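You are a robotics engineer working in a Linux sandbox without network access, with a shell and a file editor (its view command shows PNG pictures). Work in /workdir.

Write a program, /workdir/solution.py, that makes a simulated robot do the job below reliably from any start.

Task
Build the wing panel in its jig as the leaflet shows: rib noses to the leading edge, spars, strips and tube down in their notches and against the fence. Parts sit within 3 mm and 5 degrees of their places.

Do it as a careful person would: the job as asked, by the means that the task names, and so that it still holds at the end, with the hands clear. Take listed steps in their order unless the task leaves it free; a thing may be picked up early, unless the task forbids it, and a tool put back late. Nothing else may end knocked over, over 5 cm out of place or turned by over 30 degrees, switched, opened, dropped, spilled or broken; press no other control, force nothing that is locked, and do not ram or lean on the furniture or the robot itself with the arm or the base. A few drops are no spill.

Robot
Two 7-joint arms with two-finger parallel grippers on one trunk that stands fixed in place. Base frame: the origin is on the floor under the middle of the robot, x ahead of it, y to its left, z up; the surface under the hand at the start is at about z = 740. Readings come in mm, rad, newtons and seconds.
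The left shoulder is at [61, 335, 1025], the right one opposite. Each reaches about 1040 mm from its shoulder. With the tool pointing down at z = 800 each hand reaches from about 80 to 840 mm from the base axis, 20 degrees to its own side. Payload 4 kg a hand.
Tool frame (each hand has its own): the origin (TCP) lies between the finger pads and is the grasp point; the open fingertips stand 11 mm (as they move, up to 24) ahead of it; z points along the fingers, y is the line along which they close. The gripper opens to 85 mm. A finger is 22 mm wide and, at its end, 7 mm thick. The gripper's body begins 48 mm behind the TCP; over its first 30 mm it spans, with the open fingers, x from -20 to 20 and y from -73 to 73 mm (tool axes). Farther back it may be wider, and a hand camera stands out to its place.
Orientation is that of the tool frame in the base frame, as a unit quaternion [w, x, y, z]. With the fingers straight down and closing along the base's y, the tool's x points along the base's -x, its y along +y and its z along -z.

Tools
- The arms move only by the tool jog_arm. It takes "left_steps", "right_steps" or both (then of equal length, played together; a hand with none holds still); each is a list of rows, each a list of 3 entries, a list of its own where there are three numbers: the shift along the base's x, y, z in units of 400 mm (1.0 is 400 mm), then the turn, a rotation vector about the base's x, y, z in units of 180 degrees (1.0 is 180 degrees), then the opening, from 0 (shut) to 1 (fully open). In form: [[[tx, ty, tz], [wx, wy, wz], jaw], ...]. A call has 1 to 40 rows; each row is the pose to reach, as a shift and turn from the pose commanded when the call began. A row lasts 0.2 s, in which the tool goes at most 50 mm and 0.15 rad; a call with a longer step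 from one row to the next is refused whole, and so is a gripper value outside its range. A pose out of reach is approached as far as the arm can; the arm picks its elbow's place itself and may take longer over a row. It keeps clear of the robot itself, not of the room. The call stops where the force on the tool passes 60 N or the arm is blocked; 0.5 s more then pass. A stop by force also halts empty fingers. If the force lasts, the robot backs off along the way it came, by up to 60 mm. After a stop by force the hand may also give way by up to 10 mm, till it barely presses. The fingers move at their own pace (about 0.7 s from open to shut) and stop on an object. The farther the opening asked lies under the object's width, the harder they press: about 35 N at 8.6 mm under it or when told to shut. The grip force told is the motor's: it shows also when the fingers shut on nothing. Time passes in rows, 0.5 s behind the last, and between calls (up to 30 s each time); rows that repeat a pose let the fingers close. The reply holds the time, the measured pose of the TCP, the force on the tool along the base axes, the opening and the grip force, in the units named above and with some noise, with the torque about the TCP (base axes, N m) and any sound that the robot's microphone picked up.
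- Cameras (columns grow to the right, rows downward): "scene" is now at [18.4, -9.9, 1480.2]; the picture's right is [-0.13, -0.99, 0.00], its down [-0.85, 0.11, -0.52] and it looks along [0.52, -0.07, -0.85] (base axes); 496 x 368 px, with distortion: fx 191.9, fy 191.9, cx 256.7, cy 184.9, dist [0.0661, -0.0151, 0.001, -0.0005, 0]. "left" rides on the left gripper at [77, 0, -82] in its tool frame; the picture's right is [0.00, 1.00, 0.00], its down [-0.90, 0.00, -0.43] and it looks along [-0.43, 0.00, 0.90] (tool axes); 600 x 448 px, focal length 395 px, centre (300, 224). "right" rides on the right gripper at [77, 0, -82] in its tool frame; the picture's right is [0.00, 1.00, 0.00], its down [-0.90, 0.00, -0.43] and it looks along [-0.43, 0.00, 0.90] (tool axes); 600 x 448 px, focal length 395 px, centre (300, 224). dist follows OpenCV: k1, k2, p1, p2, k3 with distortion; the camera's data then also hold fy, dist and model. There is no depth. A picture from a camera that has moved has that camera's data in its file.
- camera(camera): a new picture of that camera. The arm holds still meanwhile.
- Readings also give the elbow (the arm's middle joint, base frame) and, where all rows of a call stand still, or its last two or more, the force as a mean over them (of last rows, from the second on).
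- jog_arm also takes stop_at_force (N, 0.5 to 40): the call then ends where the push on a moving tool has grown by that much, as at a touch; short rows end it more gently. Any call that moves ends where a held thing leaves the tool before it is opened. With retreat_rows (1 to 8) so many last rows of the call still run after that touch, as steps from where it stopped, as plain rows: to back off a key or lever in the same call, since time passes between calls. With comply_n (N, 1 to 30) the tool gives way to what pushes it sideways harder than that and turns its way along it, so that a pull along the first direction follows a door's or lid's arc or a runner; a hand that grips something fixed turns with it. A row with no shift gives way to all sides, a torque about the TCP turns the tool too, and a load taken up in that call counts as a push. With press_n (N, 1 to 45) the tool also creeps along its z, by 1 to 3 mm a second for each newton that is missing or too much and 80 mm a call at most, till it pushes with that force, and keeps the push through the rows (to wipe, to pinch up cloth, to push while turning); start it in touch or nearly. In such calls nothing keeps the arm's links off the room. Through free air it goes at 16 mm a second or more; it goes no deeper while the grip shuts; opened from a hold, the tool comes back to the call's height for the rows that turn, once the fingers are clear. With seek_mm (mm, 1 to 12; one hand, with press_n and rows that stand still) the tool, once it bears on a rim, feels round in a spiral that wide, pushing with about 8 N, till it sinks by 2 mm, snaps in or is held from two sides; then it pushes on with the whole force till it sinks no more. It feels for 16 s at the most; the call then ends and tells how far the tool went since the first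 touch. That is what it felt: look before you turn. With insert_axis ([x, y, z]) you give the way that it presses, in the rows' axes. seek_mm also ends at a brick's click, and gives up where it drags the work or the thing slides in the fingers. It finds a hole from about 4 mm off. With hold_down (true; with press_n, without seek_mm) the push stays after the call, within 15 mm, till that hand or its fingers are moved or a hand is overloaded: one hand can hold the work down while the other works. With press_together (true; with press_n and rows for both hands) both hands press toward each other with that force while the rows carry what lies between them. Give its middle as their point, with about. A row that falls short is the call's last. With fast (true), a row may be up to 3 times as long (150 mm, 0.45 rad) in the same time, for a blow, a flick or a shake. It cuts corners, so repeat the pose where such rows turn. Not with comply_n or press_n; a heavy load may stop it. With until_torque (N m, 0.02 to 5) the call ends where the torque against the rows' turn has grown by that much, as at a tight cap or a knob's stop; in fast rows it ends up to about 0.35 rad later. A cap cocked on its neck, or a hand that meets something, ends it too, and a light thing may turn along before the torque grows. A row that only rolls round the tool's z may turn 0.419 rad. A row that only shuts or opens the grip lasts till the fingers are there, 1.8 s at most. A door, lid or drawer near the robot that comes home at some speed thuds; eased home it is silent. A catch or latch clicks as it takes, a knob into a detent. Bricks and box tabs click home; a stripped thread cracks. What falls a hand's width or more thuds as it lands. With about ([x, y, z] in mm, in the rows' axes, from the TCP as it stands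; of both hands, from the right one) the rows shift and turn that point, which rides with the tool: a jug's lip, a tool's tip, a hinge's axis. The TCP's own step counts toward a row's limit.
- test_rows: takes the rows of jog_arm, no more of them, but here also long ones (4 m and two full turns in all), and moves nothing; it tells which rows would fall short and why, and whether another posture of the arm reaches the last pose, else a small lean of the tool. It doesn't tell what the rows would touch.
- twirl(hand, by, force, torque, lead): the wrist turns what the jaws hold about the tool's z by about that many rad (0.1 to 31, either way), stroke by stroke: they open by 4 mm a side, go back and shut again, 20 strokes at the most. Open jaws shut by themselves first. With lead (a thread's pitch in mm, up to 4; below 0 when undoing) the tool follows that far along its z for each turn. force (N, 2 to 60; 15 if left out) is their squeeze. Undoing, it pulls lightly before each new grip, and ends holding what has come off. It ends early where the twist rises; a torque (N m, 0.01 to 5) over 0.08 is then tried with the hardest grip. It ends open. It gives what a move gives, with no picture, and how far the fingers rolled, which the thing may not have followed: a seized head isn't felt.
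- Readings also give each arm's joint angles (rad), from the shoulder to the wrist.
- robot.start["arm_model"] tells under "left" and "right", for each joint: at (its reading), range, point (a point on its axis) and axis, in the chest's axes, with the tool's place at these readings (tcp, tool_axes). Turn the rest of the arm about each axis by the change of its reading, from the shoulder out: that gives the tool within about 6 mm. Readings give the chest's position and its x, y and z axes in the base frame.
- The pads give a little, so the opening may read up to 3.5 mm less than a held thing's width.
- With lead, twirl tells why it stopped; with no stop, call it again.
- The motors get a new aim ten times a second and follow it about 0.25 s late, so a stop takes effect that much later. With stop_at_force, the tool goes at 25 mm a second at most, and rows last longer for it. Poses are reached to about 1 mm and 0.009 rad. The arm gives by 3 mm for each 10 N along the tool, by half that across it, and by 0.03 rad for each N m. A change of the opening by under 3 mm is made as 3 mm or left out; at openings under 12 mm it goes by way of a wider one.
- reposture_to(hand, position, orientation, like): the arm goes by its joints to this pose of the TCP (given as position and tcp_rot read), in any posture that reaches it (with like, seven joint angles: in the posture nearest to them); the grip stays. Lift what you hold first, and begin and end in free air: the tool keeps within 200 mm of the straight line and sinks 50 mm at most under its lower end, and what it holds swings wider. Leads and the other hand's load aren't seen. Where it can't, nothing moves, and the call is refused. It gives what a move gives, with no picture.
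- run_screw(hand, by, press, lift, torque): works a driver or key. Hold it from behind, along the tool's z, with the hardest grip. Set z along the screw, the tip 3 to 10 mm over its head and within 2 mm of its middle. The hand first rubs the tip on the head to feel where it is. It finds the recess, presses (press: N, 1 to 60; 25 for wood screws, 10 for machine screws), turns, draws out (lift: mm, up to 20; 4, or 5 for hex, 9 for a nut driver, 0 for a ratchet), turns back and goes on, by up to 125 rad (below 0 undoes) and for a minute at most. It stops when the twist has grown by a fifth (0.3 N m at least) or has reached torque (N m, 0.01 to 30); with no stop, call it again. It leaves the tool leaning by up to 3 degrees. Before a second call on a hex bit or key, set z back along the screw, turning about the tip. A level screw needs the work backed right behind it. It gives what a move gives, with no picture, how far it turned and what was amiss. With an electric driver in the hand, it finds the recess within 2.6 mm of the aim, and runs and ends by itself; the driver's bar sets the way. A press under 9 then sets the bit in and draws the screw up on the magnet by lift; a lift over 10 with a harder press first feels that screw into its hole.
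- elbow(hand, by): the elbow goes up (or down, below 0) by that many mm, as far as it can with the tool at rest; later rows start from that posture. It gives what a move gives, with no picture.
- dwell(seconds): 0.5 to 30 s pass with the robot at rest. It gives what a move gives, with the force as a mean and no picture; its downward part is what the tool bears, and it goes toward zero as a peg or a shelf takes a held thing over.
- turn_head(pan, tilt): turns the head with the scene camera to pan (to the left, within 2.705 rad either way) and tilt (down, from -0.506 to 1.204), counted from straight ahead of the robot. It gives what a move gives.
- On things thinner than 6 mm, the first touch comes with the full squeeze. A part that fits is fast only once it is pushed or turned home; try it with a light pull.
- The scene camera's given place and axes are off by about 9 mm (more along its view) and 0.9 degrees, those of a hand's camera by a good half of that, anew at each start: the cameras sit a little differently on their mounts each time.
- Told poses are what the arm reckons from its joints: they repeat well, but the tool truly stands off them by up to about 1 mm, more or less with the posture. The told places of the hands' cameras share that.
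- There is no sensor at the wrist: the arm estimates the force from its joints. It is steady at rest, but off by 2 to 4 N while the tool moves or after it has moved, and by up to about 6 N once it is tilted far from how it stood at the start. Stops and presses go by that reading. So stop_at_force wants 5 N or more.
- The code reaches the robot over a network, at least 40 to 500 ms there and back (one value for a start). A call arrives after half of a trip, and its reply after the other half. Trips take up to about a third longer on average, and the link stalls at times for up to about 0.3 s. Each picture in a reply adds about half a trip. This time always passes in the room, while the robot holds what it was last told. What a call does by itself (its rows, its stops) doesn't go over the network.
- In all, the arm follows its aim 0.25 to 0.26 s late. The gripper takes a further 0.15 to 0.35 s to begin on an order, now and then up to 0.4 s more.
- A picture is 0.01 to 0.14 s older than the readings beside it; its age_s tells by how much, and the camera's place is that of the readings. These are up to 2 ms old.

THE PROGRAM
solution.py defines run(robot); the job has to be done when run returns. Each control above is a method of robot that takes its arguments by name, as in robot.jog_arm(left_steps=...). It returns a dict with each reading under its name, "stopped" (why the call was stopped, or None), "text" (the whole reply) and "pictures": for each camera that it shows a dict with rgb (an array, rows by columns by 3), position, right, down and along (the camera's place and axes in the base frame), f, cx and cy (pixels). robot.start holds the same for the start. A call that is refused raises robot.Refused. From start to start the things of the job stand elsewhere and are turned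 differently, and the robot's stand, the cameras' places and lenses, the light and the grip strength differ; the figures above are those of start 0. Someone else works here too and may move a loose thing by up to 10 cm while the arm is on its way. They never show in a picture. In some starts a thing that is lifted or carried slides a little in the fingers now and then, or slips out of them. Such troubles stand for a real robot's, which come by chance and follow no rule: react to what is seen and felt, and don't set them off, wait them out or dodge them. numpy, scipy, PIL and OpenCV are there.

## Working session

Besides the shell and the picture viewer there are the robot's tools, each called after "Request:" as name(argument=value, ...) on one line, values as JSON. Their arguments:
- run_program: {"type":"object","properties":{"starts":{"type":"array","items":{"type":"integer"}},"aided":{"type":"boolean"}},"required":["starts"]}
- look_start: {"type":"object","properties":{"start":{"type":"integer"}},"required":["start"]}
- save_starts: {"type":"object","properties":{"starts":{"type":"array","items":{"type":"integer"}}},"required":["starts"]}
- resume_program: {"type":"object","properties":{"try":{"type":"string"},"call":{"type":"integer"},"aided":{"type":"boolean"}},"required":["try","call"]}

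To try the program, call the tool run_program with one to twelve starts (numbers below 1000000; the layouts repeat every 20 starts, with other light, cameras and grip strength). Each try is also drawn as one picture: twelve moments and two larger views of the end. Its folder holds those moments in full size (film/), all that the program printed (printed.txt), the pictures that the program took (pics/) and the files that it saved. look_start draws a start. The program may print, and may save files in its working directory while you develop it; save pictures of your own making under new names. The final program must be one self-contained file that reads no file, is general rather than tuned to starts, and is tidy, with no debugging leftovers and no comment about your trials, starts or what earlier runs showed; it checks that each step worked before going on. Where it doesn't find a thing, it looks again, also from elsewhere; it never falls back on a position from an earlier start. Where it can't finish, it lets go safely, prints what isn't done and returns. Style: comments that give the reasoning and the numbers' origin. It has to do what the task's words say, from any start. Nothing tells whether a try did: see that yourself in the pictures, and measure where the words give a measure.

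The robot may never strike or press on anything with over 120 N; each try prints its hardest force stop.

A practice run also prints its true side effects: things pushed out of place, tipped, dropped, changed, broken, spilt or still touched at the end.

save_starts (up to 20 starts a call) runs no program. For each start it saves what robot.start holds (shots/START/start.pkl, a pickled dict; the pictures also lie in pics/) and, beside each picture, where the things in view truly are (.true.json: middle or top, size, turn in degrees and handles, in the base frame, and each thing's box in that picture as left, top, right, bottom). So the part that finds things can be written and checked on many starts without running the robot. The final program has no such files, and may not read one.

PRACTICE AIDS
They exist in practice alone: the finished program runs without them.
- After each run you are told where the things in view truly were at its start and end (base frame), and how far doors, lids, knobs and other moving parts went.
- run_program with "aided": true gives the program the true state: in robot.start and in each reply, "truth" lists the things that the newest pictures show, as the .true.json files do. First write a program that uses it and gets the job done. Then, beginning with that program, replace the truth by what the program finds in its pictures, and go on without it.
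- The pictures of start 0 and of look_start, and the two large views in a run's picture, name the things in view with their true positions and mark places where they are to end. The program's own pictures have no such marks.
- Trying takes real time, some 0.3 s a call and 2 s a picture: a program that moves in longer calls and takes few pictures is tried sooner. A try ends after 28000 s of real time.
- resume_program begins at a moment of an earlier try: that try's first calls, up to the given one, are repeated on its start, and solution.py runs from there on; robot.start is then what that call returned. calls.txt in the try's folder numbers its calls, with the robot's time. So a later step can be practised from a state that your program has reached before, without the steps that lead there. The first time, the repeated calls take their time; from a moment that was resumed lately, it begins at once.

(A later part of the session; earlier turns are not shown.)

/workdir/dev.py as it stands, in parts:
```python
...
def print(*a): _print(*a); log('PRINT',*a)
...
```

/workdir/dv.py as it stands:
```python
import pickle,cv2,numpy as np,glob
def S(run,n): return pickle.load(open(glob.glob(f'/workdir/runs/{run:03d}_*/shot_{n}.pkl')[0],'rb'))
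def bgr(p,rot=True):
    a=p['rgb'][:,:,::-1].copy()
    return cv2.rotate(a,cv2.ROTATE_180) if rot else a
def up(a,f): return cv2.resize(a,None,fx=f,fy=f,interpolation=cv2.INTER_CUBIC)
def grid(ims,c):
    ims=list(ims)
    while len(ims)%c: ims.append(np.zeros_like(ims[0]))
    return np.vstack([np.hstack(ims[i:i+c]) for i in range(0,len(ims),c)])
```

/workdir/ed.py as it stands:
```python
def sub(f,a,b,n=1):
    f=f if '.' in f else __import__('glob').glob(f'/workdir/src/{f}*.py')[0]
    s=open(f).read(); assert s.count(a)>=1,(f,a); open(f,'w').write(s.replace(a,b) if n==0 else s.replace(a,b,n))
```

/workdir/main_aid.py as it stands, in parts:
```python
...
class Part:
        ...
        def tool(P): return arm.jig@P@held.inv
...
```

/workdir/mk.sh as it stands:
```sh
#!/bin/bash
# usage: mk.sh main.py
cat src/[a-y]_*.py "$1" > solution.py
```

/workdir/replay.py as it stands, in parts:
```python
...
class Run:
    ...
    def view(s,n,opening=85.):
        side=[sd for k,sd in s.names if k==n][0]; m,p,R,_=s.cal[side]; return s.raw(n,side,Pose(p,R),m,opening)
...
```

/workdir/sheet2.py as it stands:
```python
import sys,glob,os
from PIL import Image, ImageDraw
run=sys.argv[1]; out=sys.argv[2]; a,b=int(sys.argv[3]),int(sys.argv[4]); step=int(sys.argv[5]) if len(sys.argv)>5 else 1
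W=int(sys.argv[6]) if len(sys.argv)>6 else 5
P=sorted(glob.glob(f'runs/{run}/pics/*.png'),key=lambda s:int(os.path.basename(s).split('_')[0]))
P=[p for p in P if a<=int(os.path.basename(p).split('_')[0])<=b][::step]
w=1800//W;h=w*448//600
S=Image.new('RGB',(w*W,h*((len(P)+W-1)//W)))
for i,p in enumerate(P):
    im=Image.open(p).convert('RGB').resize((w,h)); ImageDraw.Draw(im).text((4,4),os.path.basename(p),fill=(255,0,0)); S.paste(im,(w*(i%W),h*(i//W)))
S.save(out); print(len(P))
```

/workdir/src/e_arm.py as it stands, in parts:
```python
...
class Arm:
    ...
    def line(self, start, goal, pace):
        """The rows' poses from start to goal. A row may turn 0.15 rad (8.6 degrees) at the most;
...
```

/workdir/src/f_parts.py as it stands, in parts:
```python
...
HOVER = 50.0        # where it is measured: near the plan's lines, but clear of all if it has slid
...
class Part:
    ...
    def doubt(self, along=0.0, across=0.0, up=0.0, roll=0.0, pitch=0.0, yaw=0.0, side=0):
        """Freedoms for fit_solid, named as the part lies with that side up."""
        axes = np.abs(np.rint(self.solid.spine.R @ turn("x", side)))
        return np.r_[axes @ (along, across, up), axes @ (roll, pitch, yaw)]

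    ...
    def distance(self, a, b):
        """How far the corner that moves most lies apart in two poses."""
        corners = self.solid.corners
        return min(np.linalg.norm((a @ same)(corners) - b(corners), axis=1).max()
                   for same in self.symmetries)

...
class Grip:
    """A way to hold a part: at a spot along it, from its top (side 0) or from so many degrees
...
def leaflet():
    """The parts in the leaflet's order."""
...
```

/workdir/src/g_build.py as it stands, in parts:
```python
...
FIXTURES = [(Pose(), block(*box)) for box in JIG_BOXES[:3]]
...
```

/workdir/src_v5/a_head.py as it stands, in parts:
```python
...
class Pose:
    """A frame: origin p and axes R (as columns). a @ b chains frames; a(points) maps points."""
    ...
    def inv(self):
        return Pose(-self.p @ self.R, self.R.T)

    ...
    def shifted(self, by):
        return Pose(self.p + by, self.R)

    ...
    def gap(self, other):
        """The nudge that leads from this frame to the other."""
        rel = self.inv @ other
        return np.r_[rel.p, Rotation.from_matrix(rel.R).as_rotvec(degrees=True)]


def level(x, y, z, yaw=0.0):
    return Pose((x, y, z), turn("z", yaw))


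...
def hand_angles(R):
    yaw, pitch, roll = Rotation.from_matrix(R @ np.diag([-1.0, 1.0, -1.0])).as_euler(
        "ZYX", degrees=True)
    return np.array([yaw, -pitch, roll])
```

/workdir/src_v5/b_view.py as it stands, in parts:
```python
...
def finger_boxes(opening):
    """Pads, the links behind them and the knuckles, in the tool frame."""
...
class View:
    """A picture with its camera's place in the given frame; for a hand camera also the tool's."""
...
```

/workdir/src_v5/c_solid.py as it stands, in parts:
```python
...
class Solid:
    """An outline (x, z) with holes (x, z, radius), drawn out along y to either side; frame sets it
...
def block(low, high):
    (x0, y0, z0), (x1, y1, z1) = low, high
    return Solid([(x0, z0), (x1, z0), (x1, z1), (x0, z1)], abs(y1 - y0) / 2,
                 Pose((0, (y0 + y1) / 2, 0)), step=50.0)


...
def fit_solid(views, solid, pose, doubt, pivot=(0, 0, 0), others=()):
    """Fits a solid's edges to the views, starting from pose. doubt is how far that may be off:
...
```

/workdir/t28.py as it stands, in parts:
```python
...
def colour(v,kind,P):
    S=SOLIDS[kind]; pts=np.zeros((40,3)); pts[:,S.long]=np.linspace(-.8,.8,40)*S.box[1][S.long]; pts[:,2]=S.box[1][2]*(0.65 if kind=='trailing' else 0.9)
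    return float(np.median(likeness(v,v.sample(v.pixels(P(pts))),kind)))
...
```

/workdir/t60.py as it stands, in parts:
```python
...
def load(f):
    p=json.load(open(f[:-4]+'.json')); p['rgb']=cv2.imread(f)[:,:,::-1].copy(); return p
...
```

```bash
cd /workdir && cat > t86.py <<'E'
from replay import *
import sys
for f in sorted(sum([glob.glob(f'runs/{p}/data.pkl') for p in sys.argv[1:]],[])):
    D=pickle.load(open(f,'rb')); out=[]
    for x in D['fits']:
        v=D['views'][x['views'][0]]
        if x['step']=='measure' and x['kind'] in('ply','balsa') and v['side']=='right':
            at=Pose(*v['tool']).inv@Pose(*x['pose'])@Pose(x['pivot']); d=at.R[:,0]*np.sign(at.R[0,0])
            out.append(f"{x['kind'][0]}{at.p[1]:+.1f}/{np.degrees(d[1]):+.1f}/{x['share'][0]:.1f}")
    print(f[14:17],' '.join(out[:7]))
E
python t86.py '027*' '028*'
```

```text
130 p-1.2/+1.0/0.3 p-0.5/+0.0/0.6 p-0.6/-0.1/0.6 b-0.4/-0.0/0.6 b-0.4/+0.1/0.6 b-0.3/-0.0/0.6 b-0.2/+0.1/0.6
131 p+0.1/-0.1/0.9 p+0.2/+0.1/0.7 p-0.1/+0.1/0.7 b+0.0/-0.1/0.9 b-0.0/-0.1/0.9 b-0.4/-0.1/0.9 b-0.1/-0.2/0.9
132 p-0.6/+0.1/0.8 p-0.0/-0.2/0.9 p-0.5/-0.0/0.9 b-0.2/-0.1/0.9 b+0.1/-0.2/0.9 b+0.0/-0.1/0.9 b+0.0/-0.1/0.9
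133 p+0.3/-0.4/0.7 p+0.3/+0.1/0.6 p+0.1/-0.5/0.6 b+0.3/-0.2/0.8 b+0.1/-0.2/0.8 b+0.6/-0.2/0.8 b-0.0/-0.2/0.8
134 p+0.0/+0.1/0.8 p-0.1/+0.2/0.7 p+0.2/+0.0/0.7 b+0.1/-0.1/0.8 b+0.2/-0.1/0.8 b+0.2/-0.1/0.8 b-1.0/-0.0/0.9
135 p-0.4/-0.3/0.7 p-0.9/+0.6/0.4 p-1.4/+1.1/0.3 b-0.5/+0.0/0.5 b-0.1/-0.3/0.5 b-0.4/-0.1/0.5 b-0.5/-0.2/0.5
136 p+0.2/-0.2/0.7 p+0.5/+0.0/0.8 p+0.4/+0.1/0.8 b+0.4/+0.2/0.7 b+0.5/+0.1/0.7 b+0.3/-0.1/0.7 b-0.1/+0.0/0.7
137 p-0.4/-0.1/0.9 p+0.8/-0.1/0.5 p+0.2/+0.2/0.8 b+0.2/-0.0/0.8 b-0.2/+0.0/0.7 b+0.0/+0.1/0.8 b+0.2/+0.0/0.8
138 p-0.5/+0.0/0.7 p-0.5/+0.2/0.6 p-0.4/-0.1/0.7 b+0.0/+0.1/0.7 b-0.3/-0.3/0.6 b+0.4/-0.2/0.6 b-0.9/+0.2/0.4
139 p+0.3/-0.0/0.9 p-0.0/+0.2/0.8 p+0.3/+0.0/0.7 b+0.3/+0.2/0.9 b+0.3/+0.1/0.9 b+0.3/+0.1/0.9 b+0.4/+0.1/0.9
141 p+0.0/-0.5/0.6 p+0.3/-0.0/0.8 p+0.2/-0.2/0.5 b+0.2/-0.1/0.9 b+0.4/-0.1/0.9 b+0.4/-0.2/0.8 b+0.3/-0.2/0.8
142 p+0.2/+0.1/0.6 p+0.1/-0.2/0.5 p-1.2/+1.1/0.3 b-0.5/+0.1/0.3 b+0.4/-0.2/0.4 b-0.2/+0.0/0.3 b+0.1/-0.0/0.6
133 p+0.5/-0.3/0.7 p+0.2/+0.1/0.6 p+0.7/-0.5/0.6 b+0.3/-0.2/0.8 b+0.5/-0.3/0.8 b+0.5/-0.2/0.8 b+0.4/-0.2/0.8
134 p+0.3/+0.2/0.8 p+0.2/+0.4/0.7 p-0.3/+0.3/0.7 b-0.1/-0.0/0.8 b-0.1/-0.1/0.8 b-0.5/-0.1/0.8 b-0.0/+0.0/0.8
141 p-0.1/-0.0/0.9 p-0.1/-0.1/0.9 p+0.2/-0.0/0.8 b+0.5/-0.1/0.9 b-0.0/-0.0/0.9 b+0.2/-0.1/0.9 b+0.3/-0.1/0.8
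143 p-0.2/-0.2/0.8 p-0.2/-0.1/0.9 p-0.2/-0.0/0.8 b-0.1/-0.2/0.9 b-0.1/-0.3/0.9 b-0.7/-0.3/0.9 b-0.1/-0.2/0.9
144 p+1.0/+0.1/0.4 p+0.4/-0.0/0.6 p+0.6/-0.1/0.6 b+0.5/-0.1/0.6 b+0.5/-0.1/0.6 b+0.7/-0.0/0.6 b+0.2/-0.0/0.5
145 p+1.1/-1.1/0.4 p+0.4/-0.0/0.7 p+0.3/-0.3/0.5 b+0.7/-0.2/0.6 b+0.7/-0.4/0.6 b+0.6/-0.2/0.6 b+0.2/-0.2/0.6
146 p+0.1/-0.2/0.9 p-0.7/-0.3/1.0 p-0.3/-0.2/0.9 b+0.1/-0.3/1.0 b-0.1/-0.4/1.0 b+0.0/-0.4/1.0 b-0.1/-0.2/1.0
147 p-0.6/+0.1/0.9 p-0.6/-0.3/0.9 p-0.3/-0.1/0.8 b-0.1/-0.1/0.9 b-0.5/-0.1/0.9 b-0.2/-0.2/0.8 b-0.3/-0.1/0.8
148 p+0.3/-0.1/0.5 p-0.4/-0.0/0.4 p-0.8/-0.1/0.6 b+0.2/+0.0/0.6 b-0.2/-0.0/0.6 b+0.5/-0.0/0.6 b-0.3/+0.1/0.5
149 p+0.2/+0.2/0.8 p+0.1/-0.1/0.7 p-0.1/+0.3/0.7 b+0.0/-0.1/0.8 b+0.5/+0.0/0.8 b-0.0/-0.0/0.9 b+0.2/-0.1/0.8
156 p-0.5/-0.2/0.5 p-0.6/+0.0/0.6 p-0.8/-0.0/0.4 b-0.9/+0.2/0.4 b-0.4/-0.1/0.6 b-0.3/-0.1/0.5 b-0.4/-0.1/0.5
160 p+0.3/-0.1/0.5 p-1.4/+1.2/0.3 p+0.2/-0.3/0.4 b-0.7/+0.3/0.4 b-0.3/+0.4/0.4 b-0.4/+0.1/0.3 b-0.1/+0.3/0.4
```

```bash
cd /workdir && python - <<'E'
from ed import sub
sub('g_','''        # Farther forward, it would be seen against the bare table, which has its colour.
        hover = level(min(part.place.p[0], 27), part.place.p[1], HOVER)
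''','''        # Farther forward, it would be seen against the bare table, which has its colour. So has a
        # plywood rib's printed line.
        hover = level(min(part.place.p[0], 27), part.place.p[1] - 20 * (part.kind == "ply"), HOVER)
''')
sub('g_','''        arm.weights.append(clarity ** 4)
''','''        arm.weights.append(clarity ** 4 * (abs(y) < np.radians(0.8)))
''')
E
for s in 208 211; do ls runs/029_start$s/pics | grep png | sort -n | sed 's/.png//g; s/_right/r/g; s/_left/l/g; s/^0*//' | tail -22 | tr '\n' ' '; echo; done; python sheet2.py 029_start208 /tmp/a.png 655 735 1 5
```

```text
673r 677l 680l 683l 686l 689l 692l 695l 699l 702l 705l 708l 711l 727r 728l 738r 742l 745l 748l 763r 764l 774r 
700r 704l 707l 710l 713l 716l 719l 722l 726l 729l 732l 735l 738l 754r 755l 766r 770l 773l 776l 791r 792l 803r 
17
```

View /tmp/a.png

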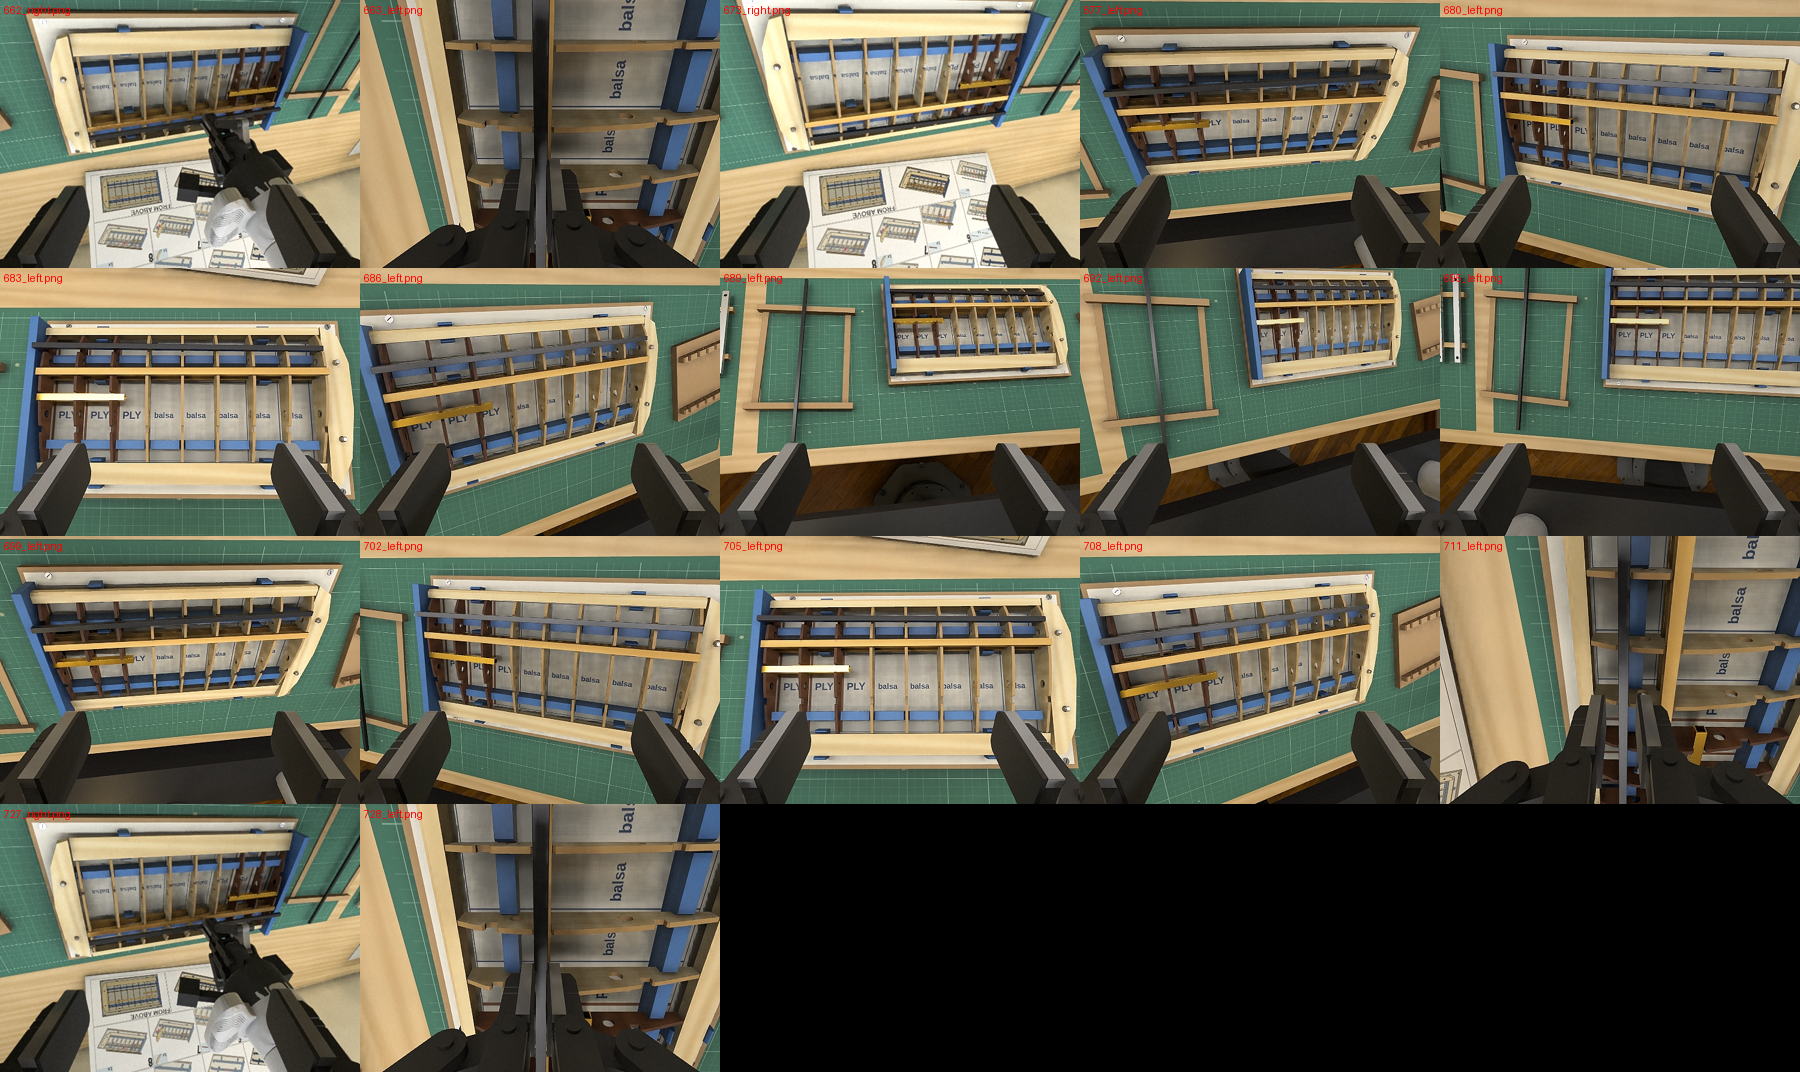

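```bash
cd /workdir && ./mk.sh /dev/null; cat > t87.py <<'E'
from replay import *
parts=leaflet(); part=parts[15]; obst=FIXTURES+[(p.place,p.solid) for p in parts[:15]]
for run,ns,n2,sv,m in[('029_start208',(677,680,683,686),(699,702,705,708),(673,738),((662,663),(727,728))),('029_start211',(704,707,710,713),(726,729,732,735),(700,766),((689,690),(754,755)))]:
    r=Run(run)
    for q in(ns,n2):
        P,c=fit_solid([r.view(n) for n in q],part.solid,part.place,part.doubt(3,3,7,4,1,.3),part.solid.spine.p,obst); print(run,part.place.gap(P),c,part.distance(P,part.place))
    for n in sv:
        for up,pitch in((2.5,.5),(9,3)):
            P,c=fit_solid([r.view(n)],part.solid,part.place,part.doubt(3,up=up,pitch=pitch),others=obst); print('  seated',n,part.place.gap(P),c)
    for a,b in m:
        if (b,'left') not in r.names: print(sorted(k for k in r.names if a-15<k[0]<a+10)); continue
        side,own=r.view(a),r.view(b,5.7); tool=own.tool; ang=hand_angles(tool.R)
        for hand in(0,180):
            grip=Grip(part,20,0,hand,0); pose=tool@grip.tool.inv
            if pose.R[0,0]>0: break
        others=obst+[(tool,block(*x)) for x in finger_boxes(5.7)]
        pose=level(pose.p[0],part.place.p[1],pose.p[2])
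        P,c=fit_solid([side],part.solid,pose,part.doubt(up=9,pitch=5),grip.point,others); Q,c2=fit_solid([own],part.solid,P,part.doubt(across=2.5,yaw=1),grip.point)
        print('  measure',tool.p,ang,pose.p,pose.gap(P),c,pose.gap(Q),c2)
E
python t87.py
```

```text
left [-0.18  2.36  6.99 -0.57 -0.12 -0.02] [507.38  -5.31 752.28] 0.4854334593226595
right [ 0.95 -1.32  4.92  0.06  0.14  0.3 ] [505.8   -5.21 752.38] 0.5623719979906554
029_start208 [ 0.4   1.18  5.41  2.39 -0.09  0.31] [0.65 0.62] 12.359588344189548
029_start208 [ 0.27  1.11  5.67  2.39 -0.62  0.29] [0.63 0.74] 12.636386331557047
  seated 673 [ 0.   -1.95  3.64  0.65  0.    0.  ] [0.28 0.47]
  seated 673 [ 0.   -1.97  6.32  1.9   0.    0.  ] [0.58 0.45]
  seated 738 [ 0.   -1.77 -0.82  0.14  0.    0.  ] [0.64 0.81]
  seated 738 [ 0.   -2.31 -8.02  0.17  0.    0.  ] [0.54 0.79]
  measure [28.1  20.36 70.4 ] [90.11 -0.17 -0.05] [28.16  1.5  49.45] [ 0.    0.04 -5.06  0.32  0.    0.  ] [0.49 0.34] [ 0.11  0.04 -5.06  0.32 -0.    0.29] [0.51 0.  ]
  measure [28.38 20.97 70.6 ] [89.97 -0.16 -0.04] [28.39  1.5  49.66] [ 0.    0.01 -5.25  0.05  0.    0.  ] [0.48 0.28] [ 0.16  0.01 -5.25  0.05 -0.    0.15] [0.54 0.  ]
left [-1.11  2.28  9.64 -0.42 -0.3   0.05] [607.4   -3.79 752.3 ] 0.52632544380621
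right [-1.7  -2.4   5.47 -0.41  0.37  0.62] [605.9   -5.16 752.48] 0.38877301045194834
029_start211 [ 0.2   0.61  5.53  2.2  -1.67  0.25] [0.67 0.6 ] 11.977206611081698
029_start211 [ 0.26  0.41  5.8   2.22 -2.35  0.23] [0.66 0.71] 12.325175971986171
  seated 700 [ 0.   -1.77  0.08 -0.53  0.    0.  ] [0.34 0.79]
  seated 700 [ 0.   -1.61  6.44  1.97  0.    0.  ] [0.68 0.46]
  seated 766 [ 0.   -1.87 -0.52  0.14  0.    0.  ] [0.74 0.72]
  seated 766 [ 0.   -2.46 -8.    0.13  0.    0.  ] [0.64 0.92]
  measure [28.   21.29 69.97] [90.1   0.2   0.27] [27.93  1.5  48.9 ] [ 0.   -0.03 -4.78 -0.26  0.    0.  ] [0.61 0.12] [-0.26 -0.03 -4.78 -0.26  0.    0.4 ] [0.52 0.  ]
  measure [27.16 22.21 70.13] [90.15 -0.28 -0.09] [27.25  1.5  49.23] [ 0.   -0.03  1.63 -0.32  0.    0.  ] [0.72 0.65] [-0.2  -0.03  1.63 -0.32  0.    0.25] [0.8 0. ]
```

```bash
cd /workdir && cat tl.py | head -60; cat > t88.py <<'E'
from replay import *
import sys,multiprocessing as mp
KIND={'plywood rib':'ply','balsa rib':'balsa','trailing edge':'trailing','leading edge':'leading','carbon strip':'strip','spruce spar':'spar','brass joiner tube':'tube','wing tip':'tip'}
PARTS={p.name:p for p in leaflet()}
def mkview(d):
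    p=dict(d['pic']); p['rgb']=cv2.imdecode(p['rgb'],1); return View(p,Pose(*d['jig']),Pose(*d['tool']),d['width'],d['mount'],d['gains'])
def one(f):
    D=pickle.load(open(f,'rb')); out=[]
    for x in D['fits']:
        if x['step']!='measure' or len(x['views'])>1 or not x['doubt'][2]: continue
        part=PARTS[x['part']]
        if not part.stick: continue
        d=D['views'][x['views'][0]]; own=D['views'][x['views'][0]+1]; J=Pose(*own['jig']); P=Pose(*x['pose']); S0=Pose(*x['start'])
        c=J(P(part.solid.spine.p)); T=[t for t in (own['truth'] or [])+(d['truth'] or []) if KIND.get(t['name'])==part.kind]
        if not T: continue
        t=min(T,key=lambda t:np.linalg.norm(t['centre']-c))
        if np.linalg.norm(t['centre']-c)>20: continue
        v=mkview(d); v.camera=Pose(*x['cams'][0]); others=[(Pose(a,b),Solid(o,h,Pose(fp,fR),step=50.)) for a,b,o,h,fp,fR in x['others']]
        err=lambda Q: J(Q(part.solid.spine.p))[2]-t['centre'][2]
        row=[f[14:17],part.name,err(S0),(err(P),*x['share'])]
        for dz in(0,-4):
            Q,cl=fit_solid([v],part.solid,S0.shifted((0,0,dz)),part.doubt(up=2.2,pitch=1.5),x['pivot'],others); row.append((err(Q),*cl))
        out.append(row)
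    return out
if __name__=='__main__':
    F=sorted(sum([glob.glob(f'runs/{p}/data.pkl') for p in sys.argv[1:]],[]))
    R=sum(mp.Pool(2).map(one,F),[]); pickle.dump(R,open('/tmp/t88.pkl','wb')); print(len(R))
    for r in R:
        if abs(r[3][0])>2.2 or abs(r[2])>2.5: print(r[0],r[1],round(r[2],1),*[np.array(q) for q in r[3:]])
E
python t88.py '027*' '028*' '022*'
```

```text
import pickle,time,glob
exec(''.join(open(f).read() for f in sorted(glob.glob('/workdir/src/[a-y]_*.py'))))
np.set_printoptions(precision=2,suppress=True,linewidth=170)
from dv import up,grid
def show(im): return np.clip(im[:,:,::-1],0,255).astype(np.uint8).copy()
KIND={'plywood rib':'ply','balsa rib':'balsa','trailing edge':'trailing','leading edge':'leading','carbon strip':'strip','spruce spar':'spar','brass joiner tube':'tube','wing tip':'tip'}
PARTS={p.name:p for p in leaflet()}
def things(T): return T['things'] if isinstance(T,dict) else T
def tpose(t): return level(*t['centre'][:2],t['foot_top_z'][0],t['yaw']+90)
def draw(v,solid,pose,z=1,im=None,col=(0,0,255),others=()):
    im=up(show(v.rgb),z) if im is None else im
    p,t=solid.edges(v,pose,others)
    for q in v.pixels(pose(p)): cv2.circle(im,tuple(np.rint(((q+0.5)*z-0.5)*16).astype(int).tolist()),10,col,-1,cv2.LINE_AA,4)
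    return im
class Run:
    def __init__(s,name):
        s.name=name; d=pickle.load(open(f'/workdir/runs/{name}/data.pkl','rb')); s.views=d['views']; s.fits=d['fits']; s.calls=d.get('calls'); s.c={}
    def v(s,n):
        if n not in s.c:
            r=s.views[n]; p=dict(r['pic']); p['rgb']=cv2.imdecode(p['rgb'],1)
            if len(s.c)>30: s.c.clear()
            s.c[n]=View(p,Pose(*r['jig']),Pose(*r['tool']),r['width'],r['mount'],r['gains'])
        return s.c[n]
    def truth(s,n,kind):
        r=s.views[n]; return [Pose(*r['jig']).inv@tpose(t) for t in r['truth'] or [] if KIND.get(t['name'])==kind]
    def sheet(s,ns,c=2,f='v/a.png',z=1):
        cv2.imwrite(f,up(grid([cv2.putText(show(s.v(n).rgb),f"{n} {s.views[n]['part']} {s.views[n]['step']}",(5,20),0,0.6,(0,0,255),2) for n in ns],c),z))
def others(f): return [(Pose(p,R),Solid(o,h,Pose(fp,fR),50)) for p,R,o,h,fp,fR in f['others']]
def runs(pat): return [Run(f.split('/')[-2]) for f in sorted(glob.glob(f'/workdir/runs/{pat}/data.pkl'))]
250
45/ lower spar -0.2 [-2.4   0.83  0.23] [-2.4   0.83  0.23] [-2.4   0.83  0.23]
46/ top spar -2.9 [1.04 0.86 0.64] [1.03 0.86 0.64] [-8.61  0.57  0.3 ]
46/ front strip -1.9 [-5.1   0.44  0.46] [-5.16  0.44  0.45] [-5.09  0.44  0.46]
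54/ front strip -2.5 [-6.66  0.53  0.53] [-0.63  0.65  0.67] [-6.69  0.53  0.53]
55/ leading edge 0.5 [-3.    0.55  0.32] [-2.99  0.55  0.32] [-2.98  0.55  0.26]
55/ top spar 0.4 [-2.6   0.64  0.12] [-2.6   0.64  0.12] [-2.62  0.64  0.12]
55/ top spar -3.4 [-0.78  0.74  0.2 ] [-0.78  0.74  0.2 ] [-10.46   0.48   0.11]
55/ front strip 0.3 [-3.51  0.64  0.22] [-3.5   0.64  0.22] [-3.53  0.63  0.2 ]
55/ rear strip 0.4 [-2.79  0.4   0.47] [-2.79  0.4   0.47] [-2.79  0.4   0.47]
56/ rear strip 0.7 [2.64 0.73 0.45] [2.63 0.72 0.45] [2.66 0.73 0.48]
57/ top spar -2.6 [-1.56  0.77  0.29] [-1.56  0.77  0.29] [-1.57  0.77  0.28]
57/ front strip -2.0 [-7.16  0.52  0.14] [-1.63  0.59  0.1 ] [-7.15  0.52  0.14]
58/ joiner tube -0.9 [4.5  0.48 0.29] [0.65 0.5  0.26] [-6.95  0.47  0.43]
58/ front strip -1.2 [-10.64   0.34   0.32] [-0.07  0.49  0.4 ] [-6.5   0.43  0.39]
59/ top spar 1.4 [-2.31  0.78  0.16] [-2.31  0.78  0.16] [-2.31  0.78  0.15]
59/ front strip -0.1 [-2.79  0.86  0.21] [-2.79  0.86  0.21] [-2.77  0.86  0.21]
131 front strip 0.0 [-3.61  0.4   0.3 ] [0.28 0.54 0.3 ] [-3.6   0.4   0.29]
132 lower spar -0.5 [-2.8   0.79  0.14] [-2.8   0.79  0.14] [-2.8   0.79  0.15]
132 leading edge -0.6 [-2.42  0.63  0.21] [-2.42  0.63  0.22] [-2.41  0.63  0.22]
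132 front strip -0.5 [-2.43  0.68  0.28] [-2.41  0.69  0.28] [-2.42  0.69  0.28]
132 rear strip -0.2 [-2.21  0.7   0.29] [-2.21  0.7   0.29] [-2.23  0.69  0.28]
133 front strip -0.4 [-4.4   0.51  0.06] [-2.78  0.34  0.03] [-4.4   0.51  0.05]
134 front strip 0.2 [-4.22  0.37  0.22] [-0.52  0.45  0.61] [-4.33  0.36  0.28]
135 front strip 0.9 [-3.76  0.52  0.01] [0.84 0.49 0.17] [-3.75  0.52  0.01]
136 front strip -0.1 [-3.89  0.54  0.45] [1.11 0.59 0.36] [-3.89  0.54  0.45]
139 leading edge 2.5 [1.26 0.67 0.65] [1.26 0.66 0.65] [1.27 0.67 0.65]
139 front strip 0.0 [-3.44  0.47  0.07] [-3.42  0.47  0.07] [-3.5   0.47  0.07]
141 lower spar 0.3 [2.34 0.83 0.51] [2.34 0.83 0.51] [-6.4   0.55  0.31]
141 front strip -0.2 [-5.64  0.55  0.  ] [-0.09  0.68  0.1 ] [-5.63  0.55  0.  ]
142 leading edge 1.6 [3.06 0.81 0.36] [3.06 0.81 0.36] [-2.96  0.3   0.12]
142 leading edge 2.9 [3.3  0.76 0.58] [3.3  0.76 0.58] [-2.76  0.41  0.33]
142 joiner tube 0.6 [2.59 0.58 0.39] [2.48 0.58 0.37] [-4.87  0.4   0.37]
142 front strip 0.2 [-4.08  0.57  0.  ] [1.64 0.66 0.19] [-4.09  0.57  0.  ]
133 front strip 0.4 [-4.8   0.49  0.09] [0.44 0.46 0.18] [-4.82  0.49  0.09]
134 front strip -0.0 [-4.89  0.4   0.4 ] [-1.46  0.5   0.77] [-4.88  0.4   0.4 ]
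141 front strip -0.1 [-4.54  0.59  0.17] [0.83 0.65 0.17] [-4.53  0.59  0.17]
143 trailing edge -0.4 [-2.21  0.56  0.4 ] [-2.2   0.56  0.4 ] [-2.19  0.56  0.4 ]
143 rear strip -0.0 [-2.45  0.76  0.13] [-2.45  0.77  0.13] [-2.45  0.77  0.13]
144 front strip -1.0 [-4.91  0.39  0.07] [-1.45  0.64  0.27] [-4.9   0.38  0.08]
145 front strip -0.3 [-4.05  0.57  0.28] [1.09 0.6  0.4 ] [-4.05  0.57  0.28]
147 leading edge -3.3 [-2.47  0.72  0.52] [-2.46  0.72  0.51] [-7.65  0.3   0.64]
147 front strip 0.1 [-2.46  0.56  0.38] [-2.47  0.56  0.38] [-2.48  0.56  0.38]
147 rear strip -0.9 [-2.27  0.62  0.27] [-2.27  0.62  0.27] [-2.24  0.62  0.29]
148 front strip -0.0 [-4.99  0.57  0.  ] [1.68 0.74 0.05] [-4.99  0.57  0.  ]
149 front strip -0.9 [-4.14  0.55  0.05] [-4.14  0.55  0.05] [-4.15  0.55  0.05]
149 rear strip 4.8 [-0.4   0.5   0.01] [2.36 0.38 0.05] [-0.41  0.5   0.01]
160 front strip -0.3 [-4.65  0.49  0.  ] [0.8  0.56 0.15] [-4.62  0.5   0.  ]
```

```bash
cd /workdir && python - <<'E'
from ed import sub
sub('g_','''        # Farther forward, it would be seen against the bare table, which has its colour. So has a
        # plywood rib's printed line.
        hover = level(min(part.place.p[0], 27), part.place.p[1] - 20 * (part.kind == "ply"), HOVER)
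''','''        # It must not be seen against its own colour: the bare table beyond the jig for pale wood,
        # the shade behind the leading edge for a strip, or its printed line for a plywood rib.
        hover = level(min(part.place.p[0], -38 if part.kind == "strip" else 27),
                      part.place.p[1] - 20 * (part.kind == "ply"), HOVER)
''')
E
ls runs/029_start209/pics | grep png | sort -n | sed 's/.png//g; s/_right/r/g; s/_left/l/g; s/^0*//' | sed -n 88,140p | tr '\n' ' '; python sheet2.py 029_start209 /tmp/a.png 485 640 1 7
```

```text
476r 477l 489r 492r 495r 498r 501r 505r 508r 511r 514r 517r 520r 524r 527r 530r 533r 536r 539r 542r 545r 549r 552r 555r 558r 561r 564r 567r 570r 573r 578l 581l 584l 587l 590l 593l 596l 601r 611l 612r 623r 626r 629r 632r 635r 638r 641r 646l 649l 652l 667r 668l 678r 44
```

View /tmp/a.png

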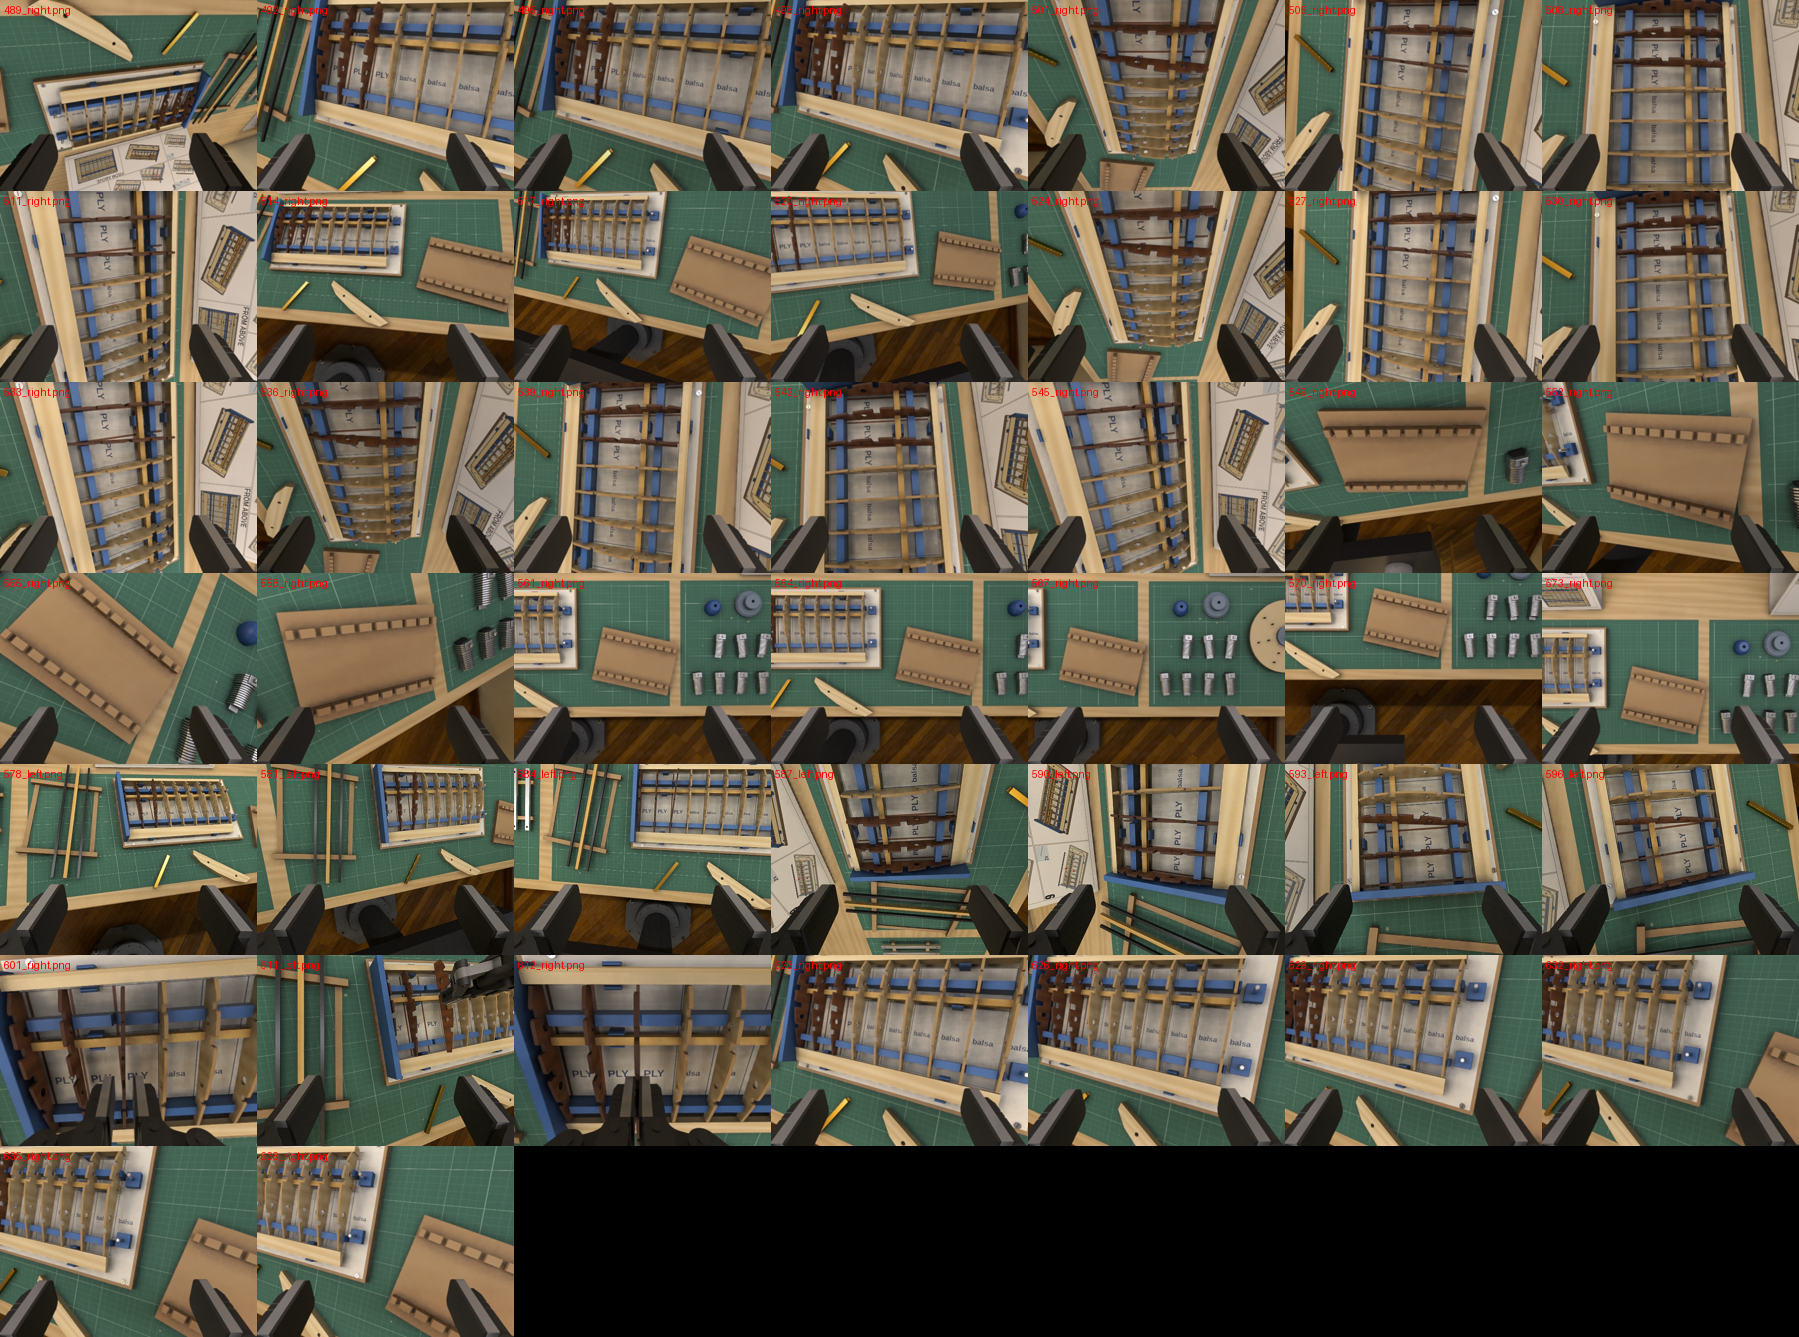

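```bash
cd /workdir && awk 'length>100' src/*.py; ./mk.sh /dev/null; python -c "import solution; print('ok')"; wc -l solution.py; diff <(cat src_v5/[a-y]_*.py) solution.py
```

```text
ok
1984 solution.py
1095,1097c1095,1098
<     def reposture(self, goal, swivel=SWIVEL):
<         """Goes to the goal by the joints, if the robot can. Returns whether it set out."""
<         joints, pose = self.posture(goal, swivel), self.jig @ goal
---
>     def reposture(self, goal, swivel=SWIVEL, stages=1):
>         """Goes to the goal by the joints, in so many stages. Returns whether the robot took them
>         all on."""
>         joints = self.posture(goal, swivel)
1100,1104c1101,1103
<         x, y, z, w = Rotation.from_matrix(pose.R).as_quat()
<         try:
<             self.reply = self.robot.reposture_to(hand=self.side, position=pose.p.tolist(),
<                                                  orientation=[w, x, y, z], like=joints.tolist())
<         except self.robot.Refused:
---
>         postures = np.linspace(self.reply[self.side + "_joint angles"], joints, stages + 1)[1:]
>         poses = [self.links(like)[0] for like in postures[:-1]] + [self.jig @ goal]
>         if any(self.jig.inv(pose.p)[2] < FLYING for pose in poses[:-1]):
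1106,1108c1105,1115
<         there = not self.reply["stopped"] and np.linalg.norm(self.pose.p - goal.p) < 8
<         self.commanded = pose if there else self.jig @ self.pose
<         self.mind_load()
---
>         for pose, like in zip(poses, postures):
>             x, y, z, w = Rotation.from_matrix(pose.R).as_quat()
>             try:
>                 self.reply = self.robot.reposture_to(hand=self.side, position=pose.p.tolist(),
>                                                      orientation=[w, x, y, z], like=like.tolist())
>             except self.robot.Refused:
>                 return False
>             reached = self.jig @ self.pose
>             there = not self.reply["stopped"] and np.linalg.norm(reached.p - pose.p) < 8
>             self.commanded = pose if there else reached
>             self.mind_load()
1117,1119c1124,1126
<         # A turn that is too wide for one swing can mostly be made by way of the waiting place.
<         if not (self.reposture(goal, swivel)
<                 or self.reposture(self.home) and self.reposture(goal, swivel)):
---
>         # A turn that is too wide for one swing goes by way of the waiting place, or bit by bit.
>         if not (self.reposture(goal, swivel) or self.reposture(self.home)
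>                 and any(self.reposture(goal, swivel, stages) for stages in (1, 5))):
1202,1203c1209,1213
<         # Spots that will do for lifting it or handing it over.
<         self.holds = 0.3 * np.array([0, 1, -1, 2, -2, 3, -3]) * self.solid.box[1][self.solid.long]
---
>         # From above it looks much the same end for end; the tip does if it is also upside down.
>         self.twins = [self.variants[k] for k in (0, 5 if kind == "tip" else 1)[:1 + self.keyed]]
>         # Spots that will do for lifting it or handing it over; the tip's ends taper too steeply.
>         step = (0.2 if kind == "tip" else 0.3) * self.solid.box[1][self.solid.long]
>         self.holds = step * np.array([0, 1, -1, 2, -2, 3, -3])
1319c1329
<         arm.weights.append(clarity ** 4)
---
>         arm.weights.append(clarity ** 4 * (abs(y) < np.radians(0.8)))
1411c1421
<         for about in (0, 180) if part.keyed and part.kind != "tip" else (0,):
---
>         for twin in part.twins:
1414c1424
<                 pose = rough @ Pose(R=turn("z", about) @ turn("x", lean))
---
>                 pose = rough @ twin @ Pose(R=turn("x", lean))
1422c1432
<                 fits.append((pose, clear.sum() - 0.15 * (lean != 0) - endless))
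---
>                 fits.append((pose, clear.sum() - 0.15 * (pose.R[2, 2] < 0.99) - endless))
1464,1465c1474,1476
<         if part.stick:
<             # Its outline says little about a stick's roll, but it nearly always lies on a face.
---
>         if not part.rib:
>             # Its outline says little about its roll, but it nearly always lies on a face. For a
>             # part as broad as the tip, a wrong roll is also a centimetre in place.
1470,1471c1481,1482
<         fits = [fit_solid(views, solid, start, part.doubt(4, 3, 4, 8, 1, 1), solid.spine.p, known)
<                 for start in starts]
---
>         doubt = part.doubt(*((16, 8, 12) if part.kind == "tip" else (4, 3, 4)), 8, 1, 1)
>         fits = [fit_solid(views, solid, start, doubt, solid.spine.p, known) for start in starts]
1726a1738,1740
>         # From a hand-over, a straight way might lead the wrist into its stops.
>         if arm.aim.R[2, 2] > -0.6:
>             arm.swing(goal.shifted((0, 0, 2 * FLYING)))
1805,1806c1819,1822
<         # Farther forward, it would be seen against the bare table, which has its colour.
<         hover = level(min(part.place.p[0], 27), part.place.p[1], HOVER)
---
>         # It must not be seen against its own colour: the bare table beyond the jig for pale wood,
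>         # the shade behind the leading edge for a strip, or its printed line for a plywood rib.
>         hover = level(min(part.place.p[0], -38 if part.kind == "strip" else 27),
>                       part.place.p[1] - 20 * (part.kind == "ply"), HOVER)
```

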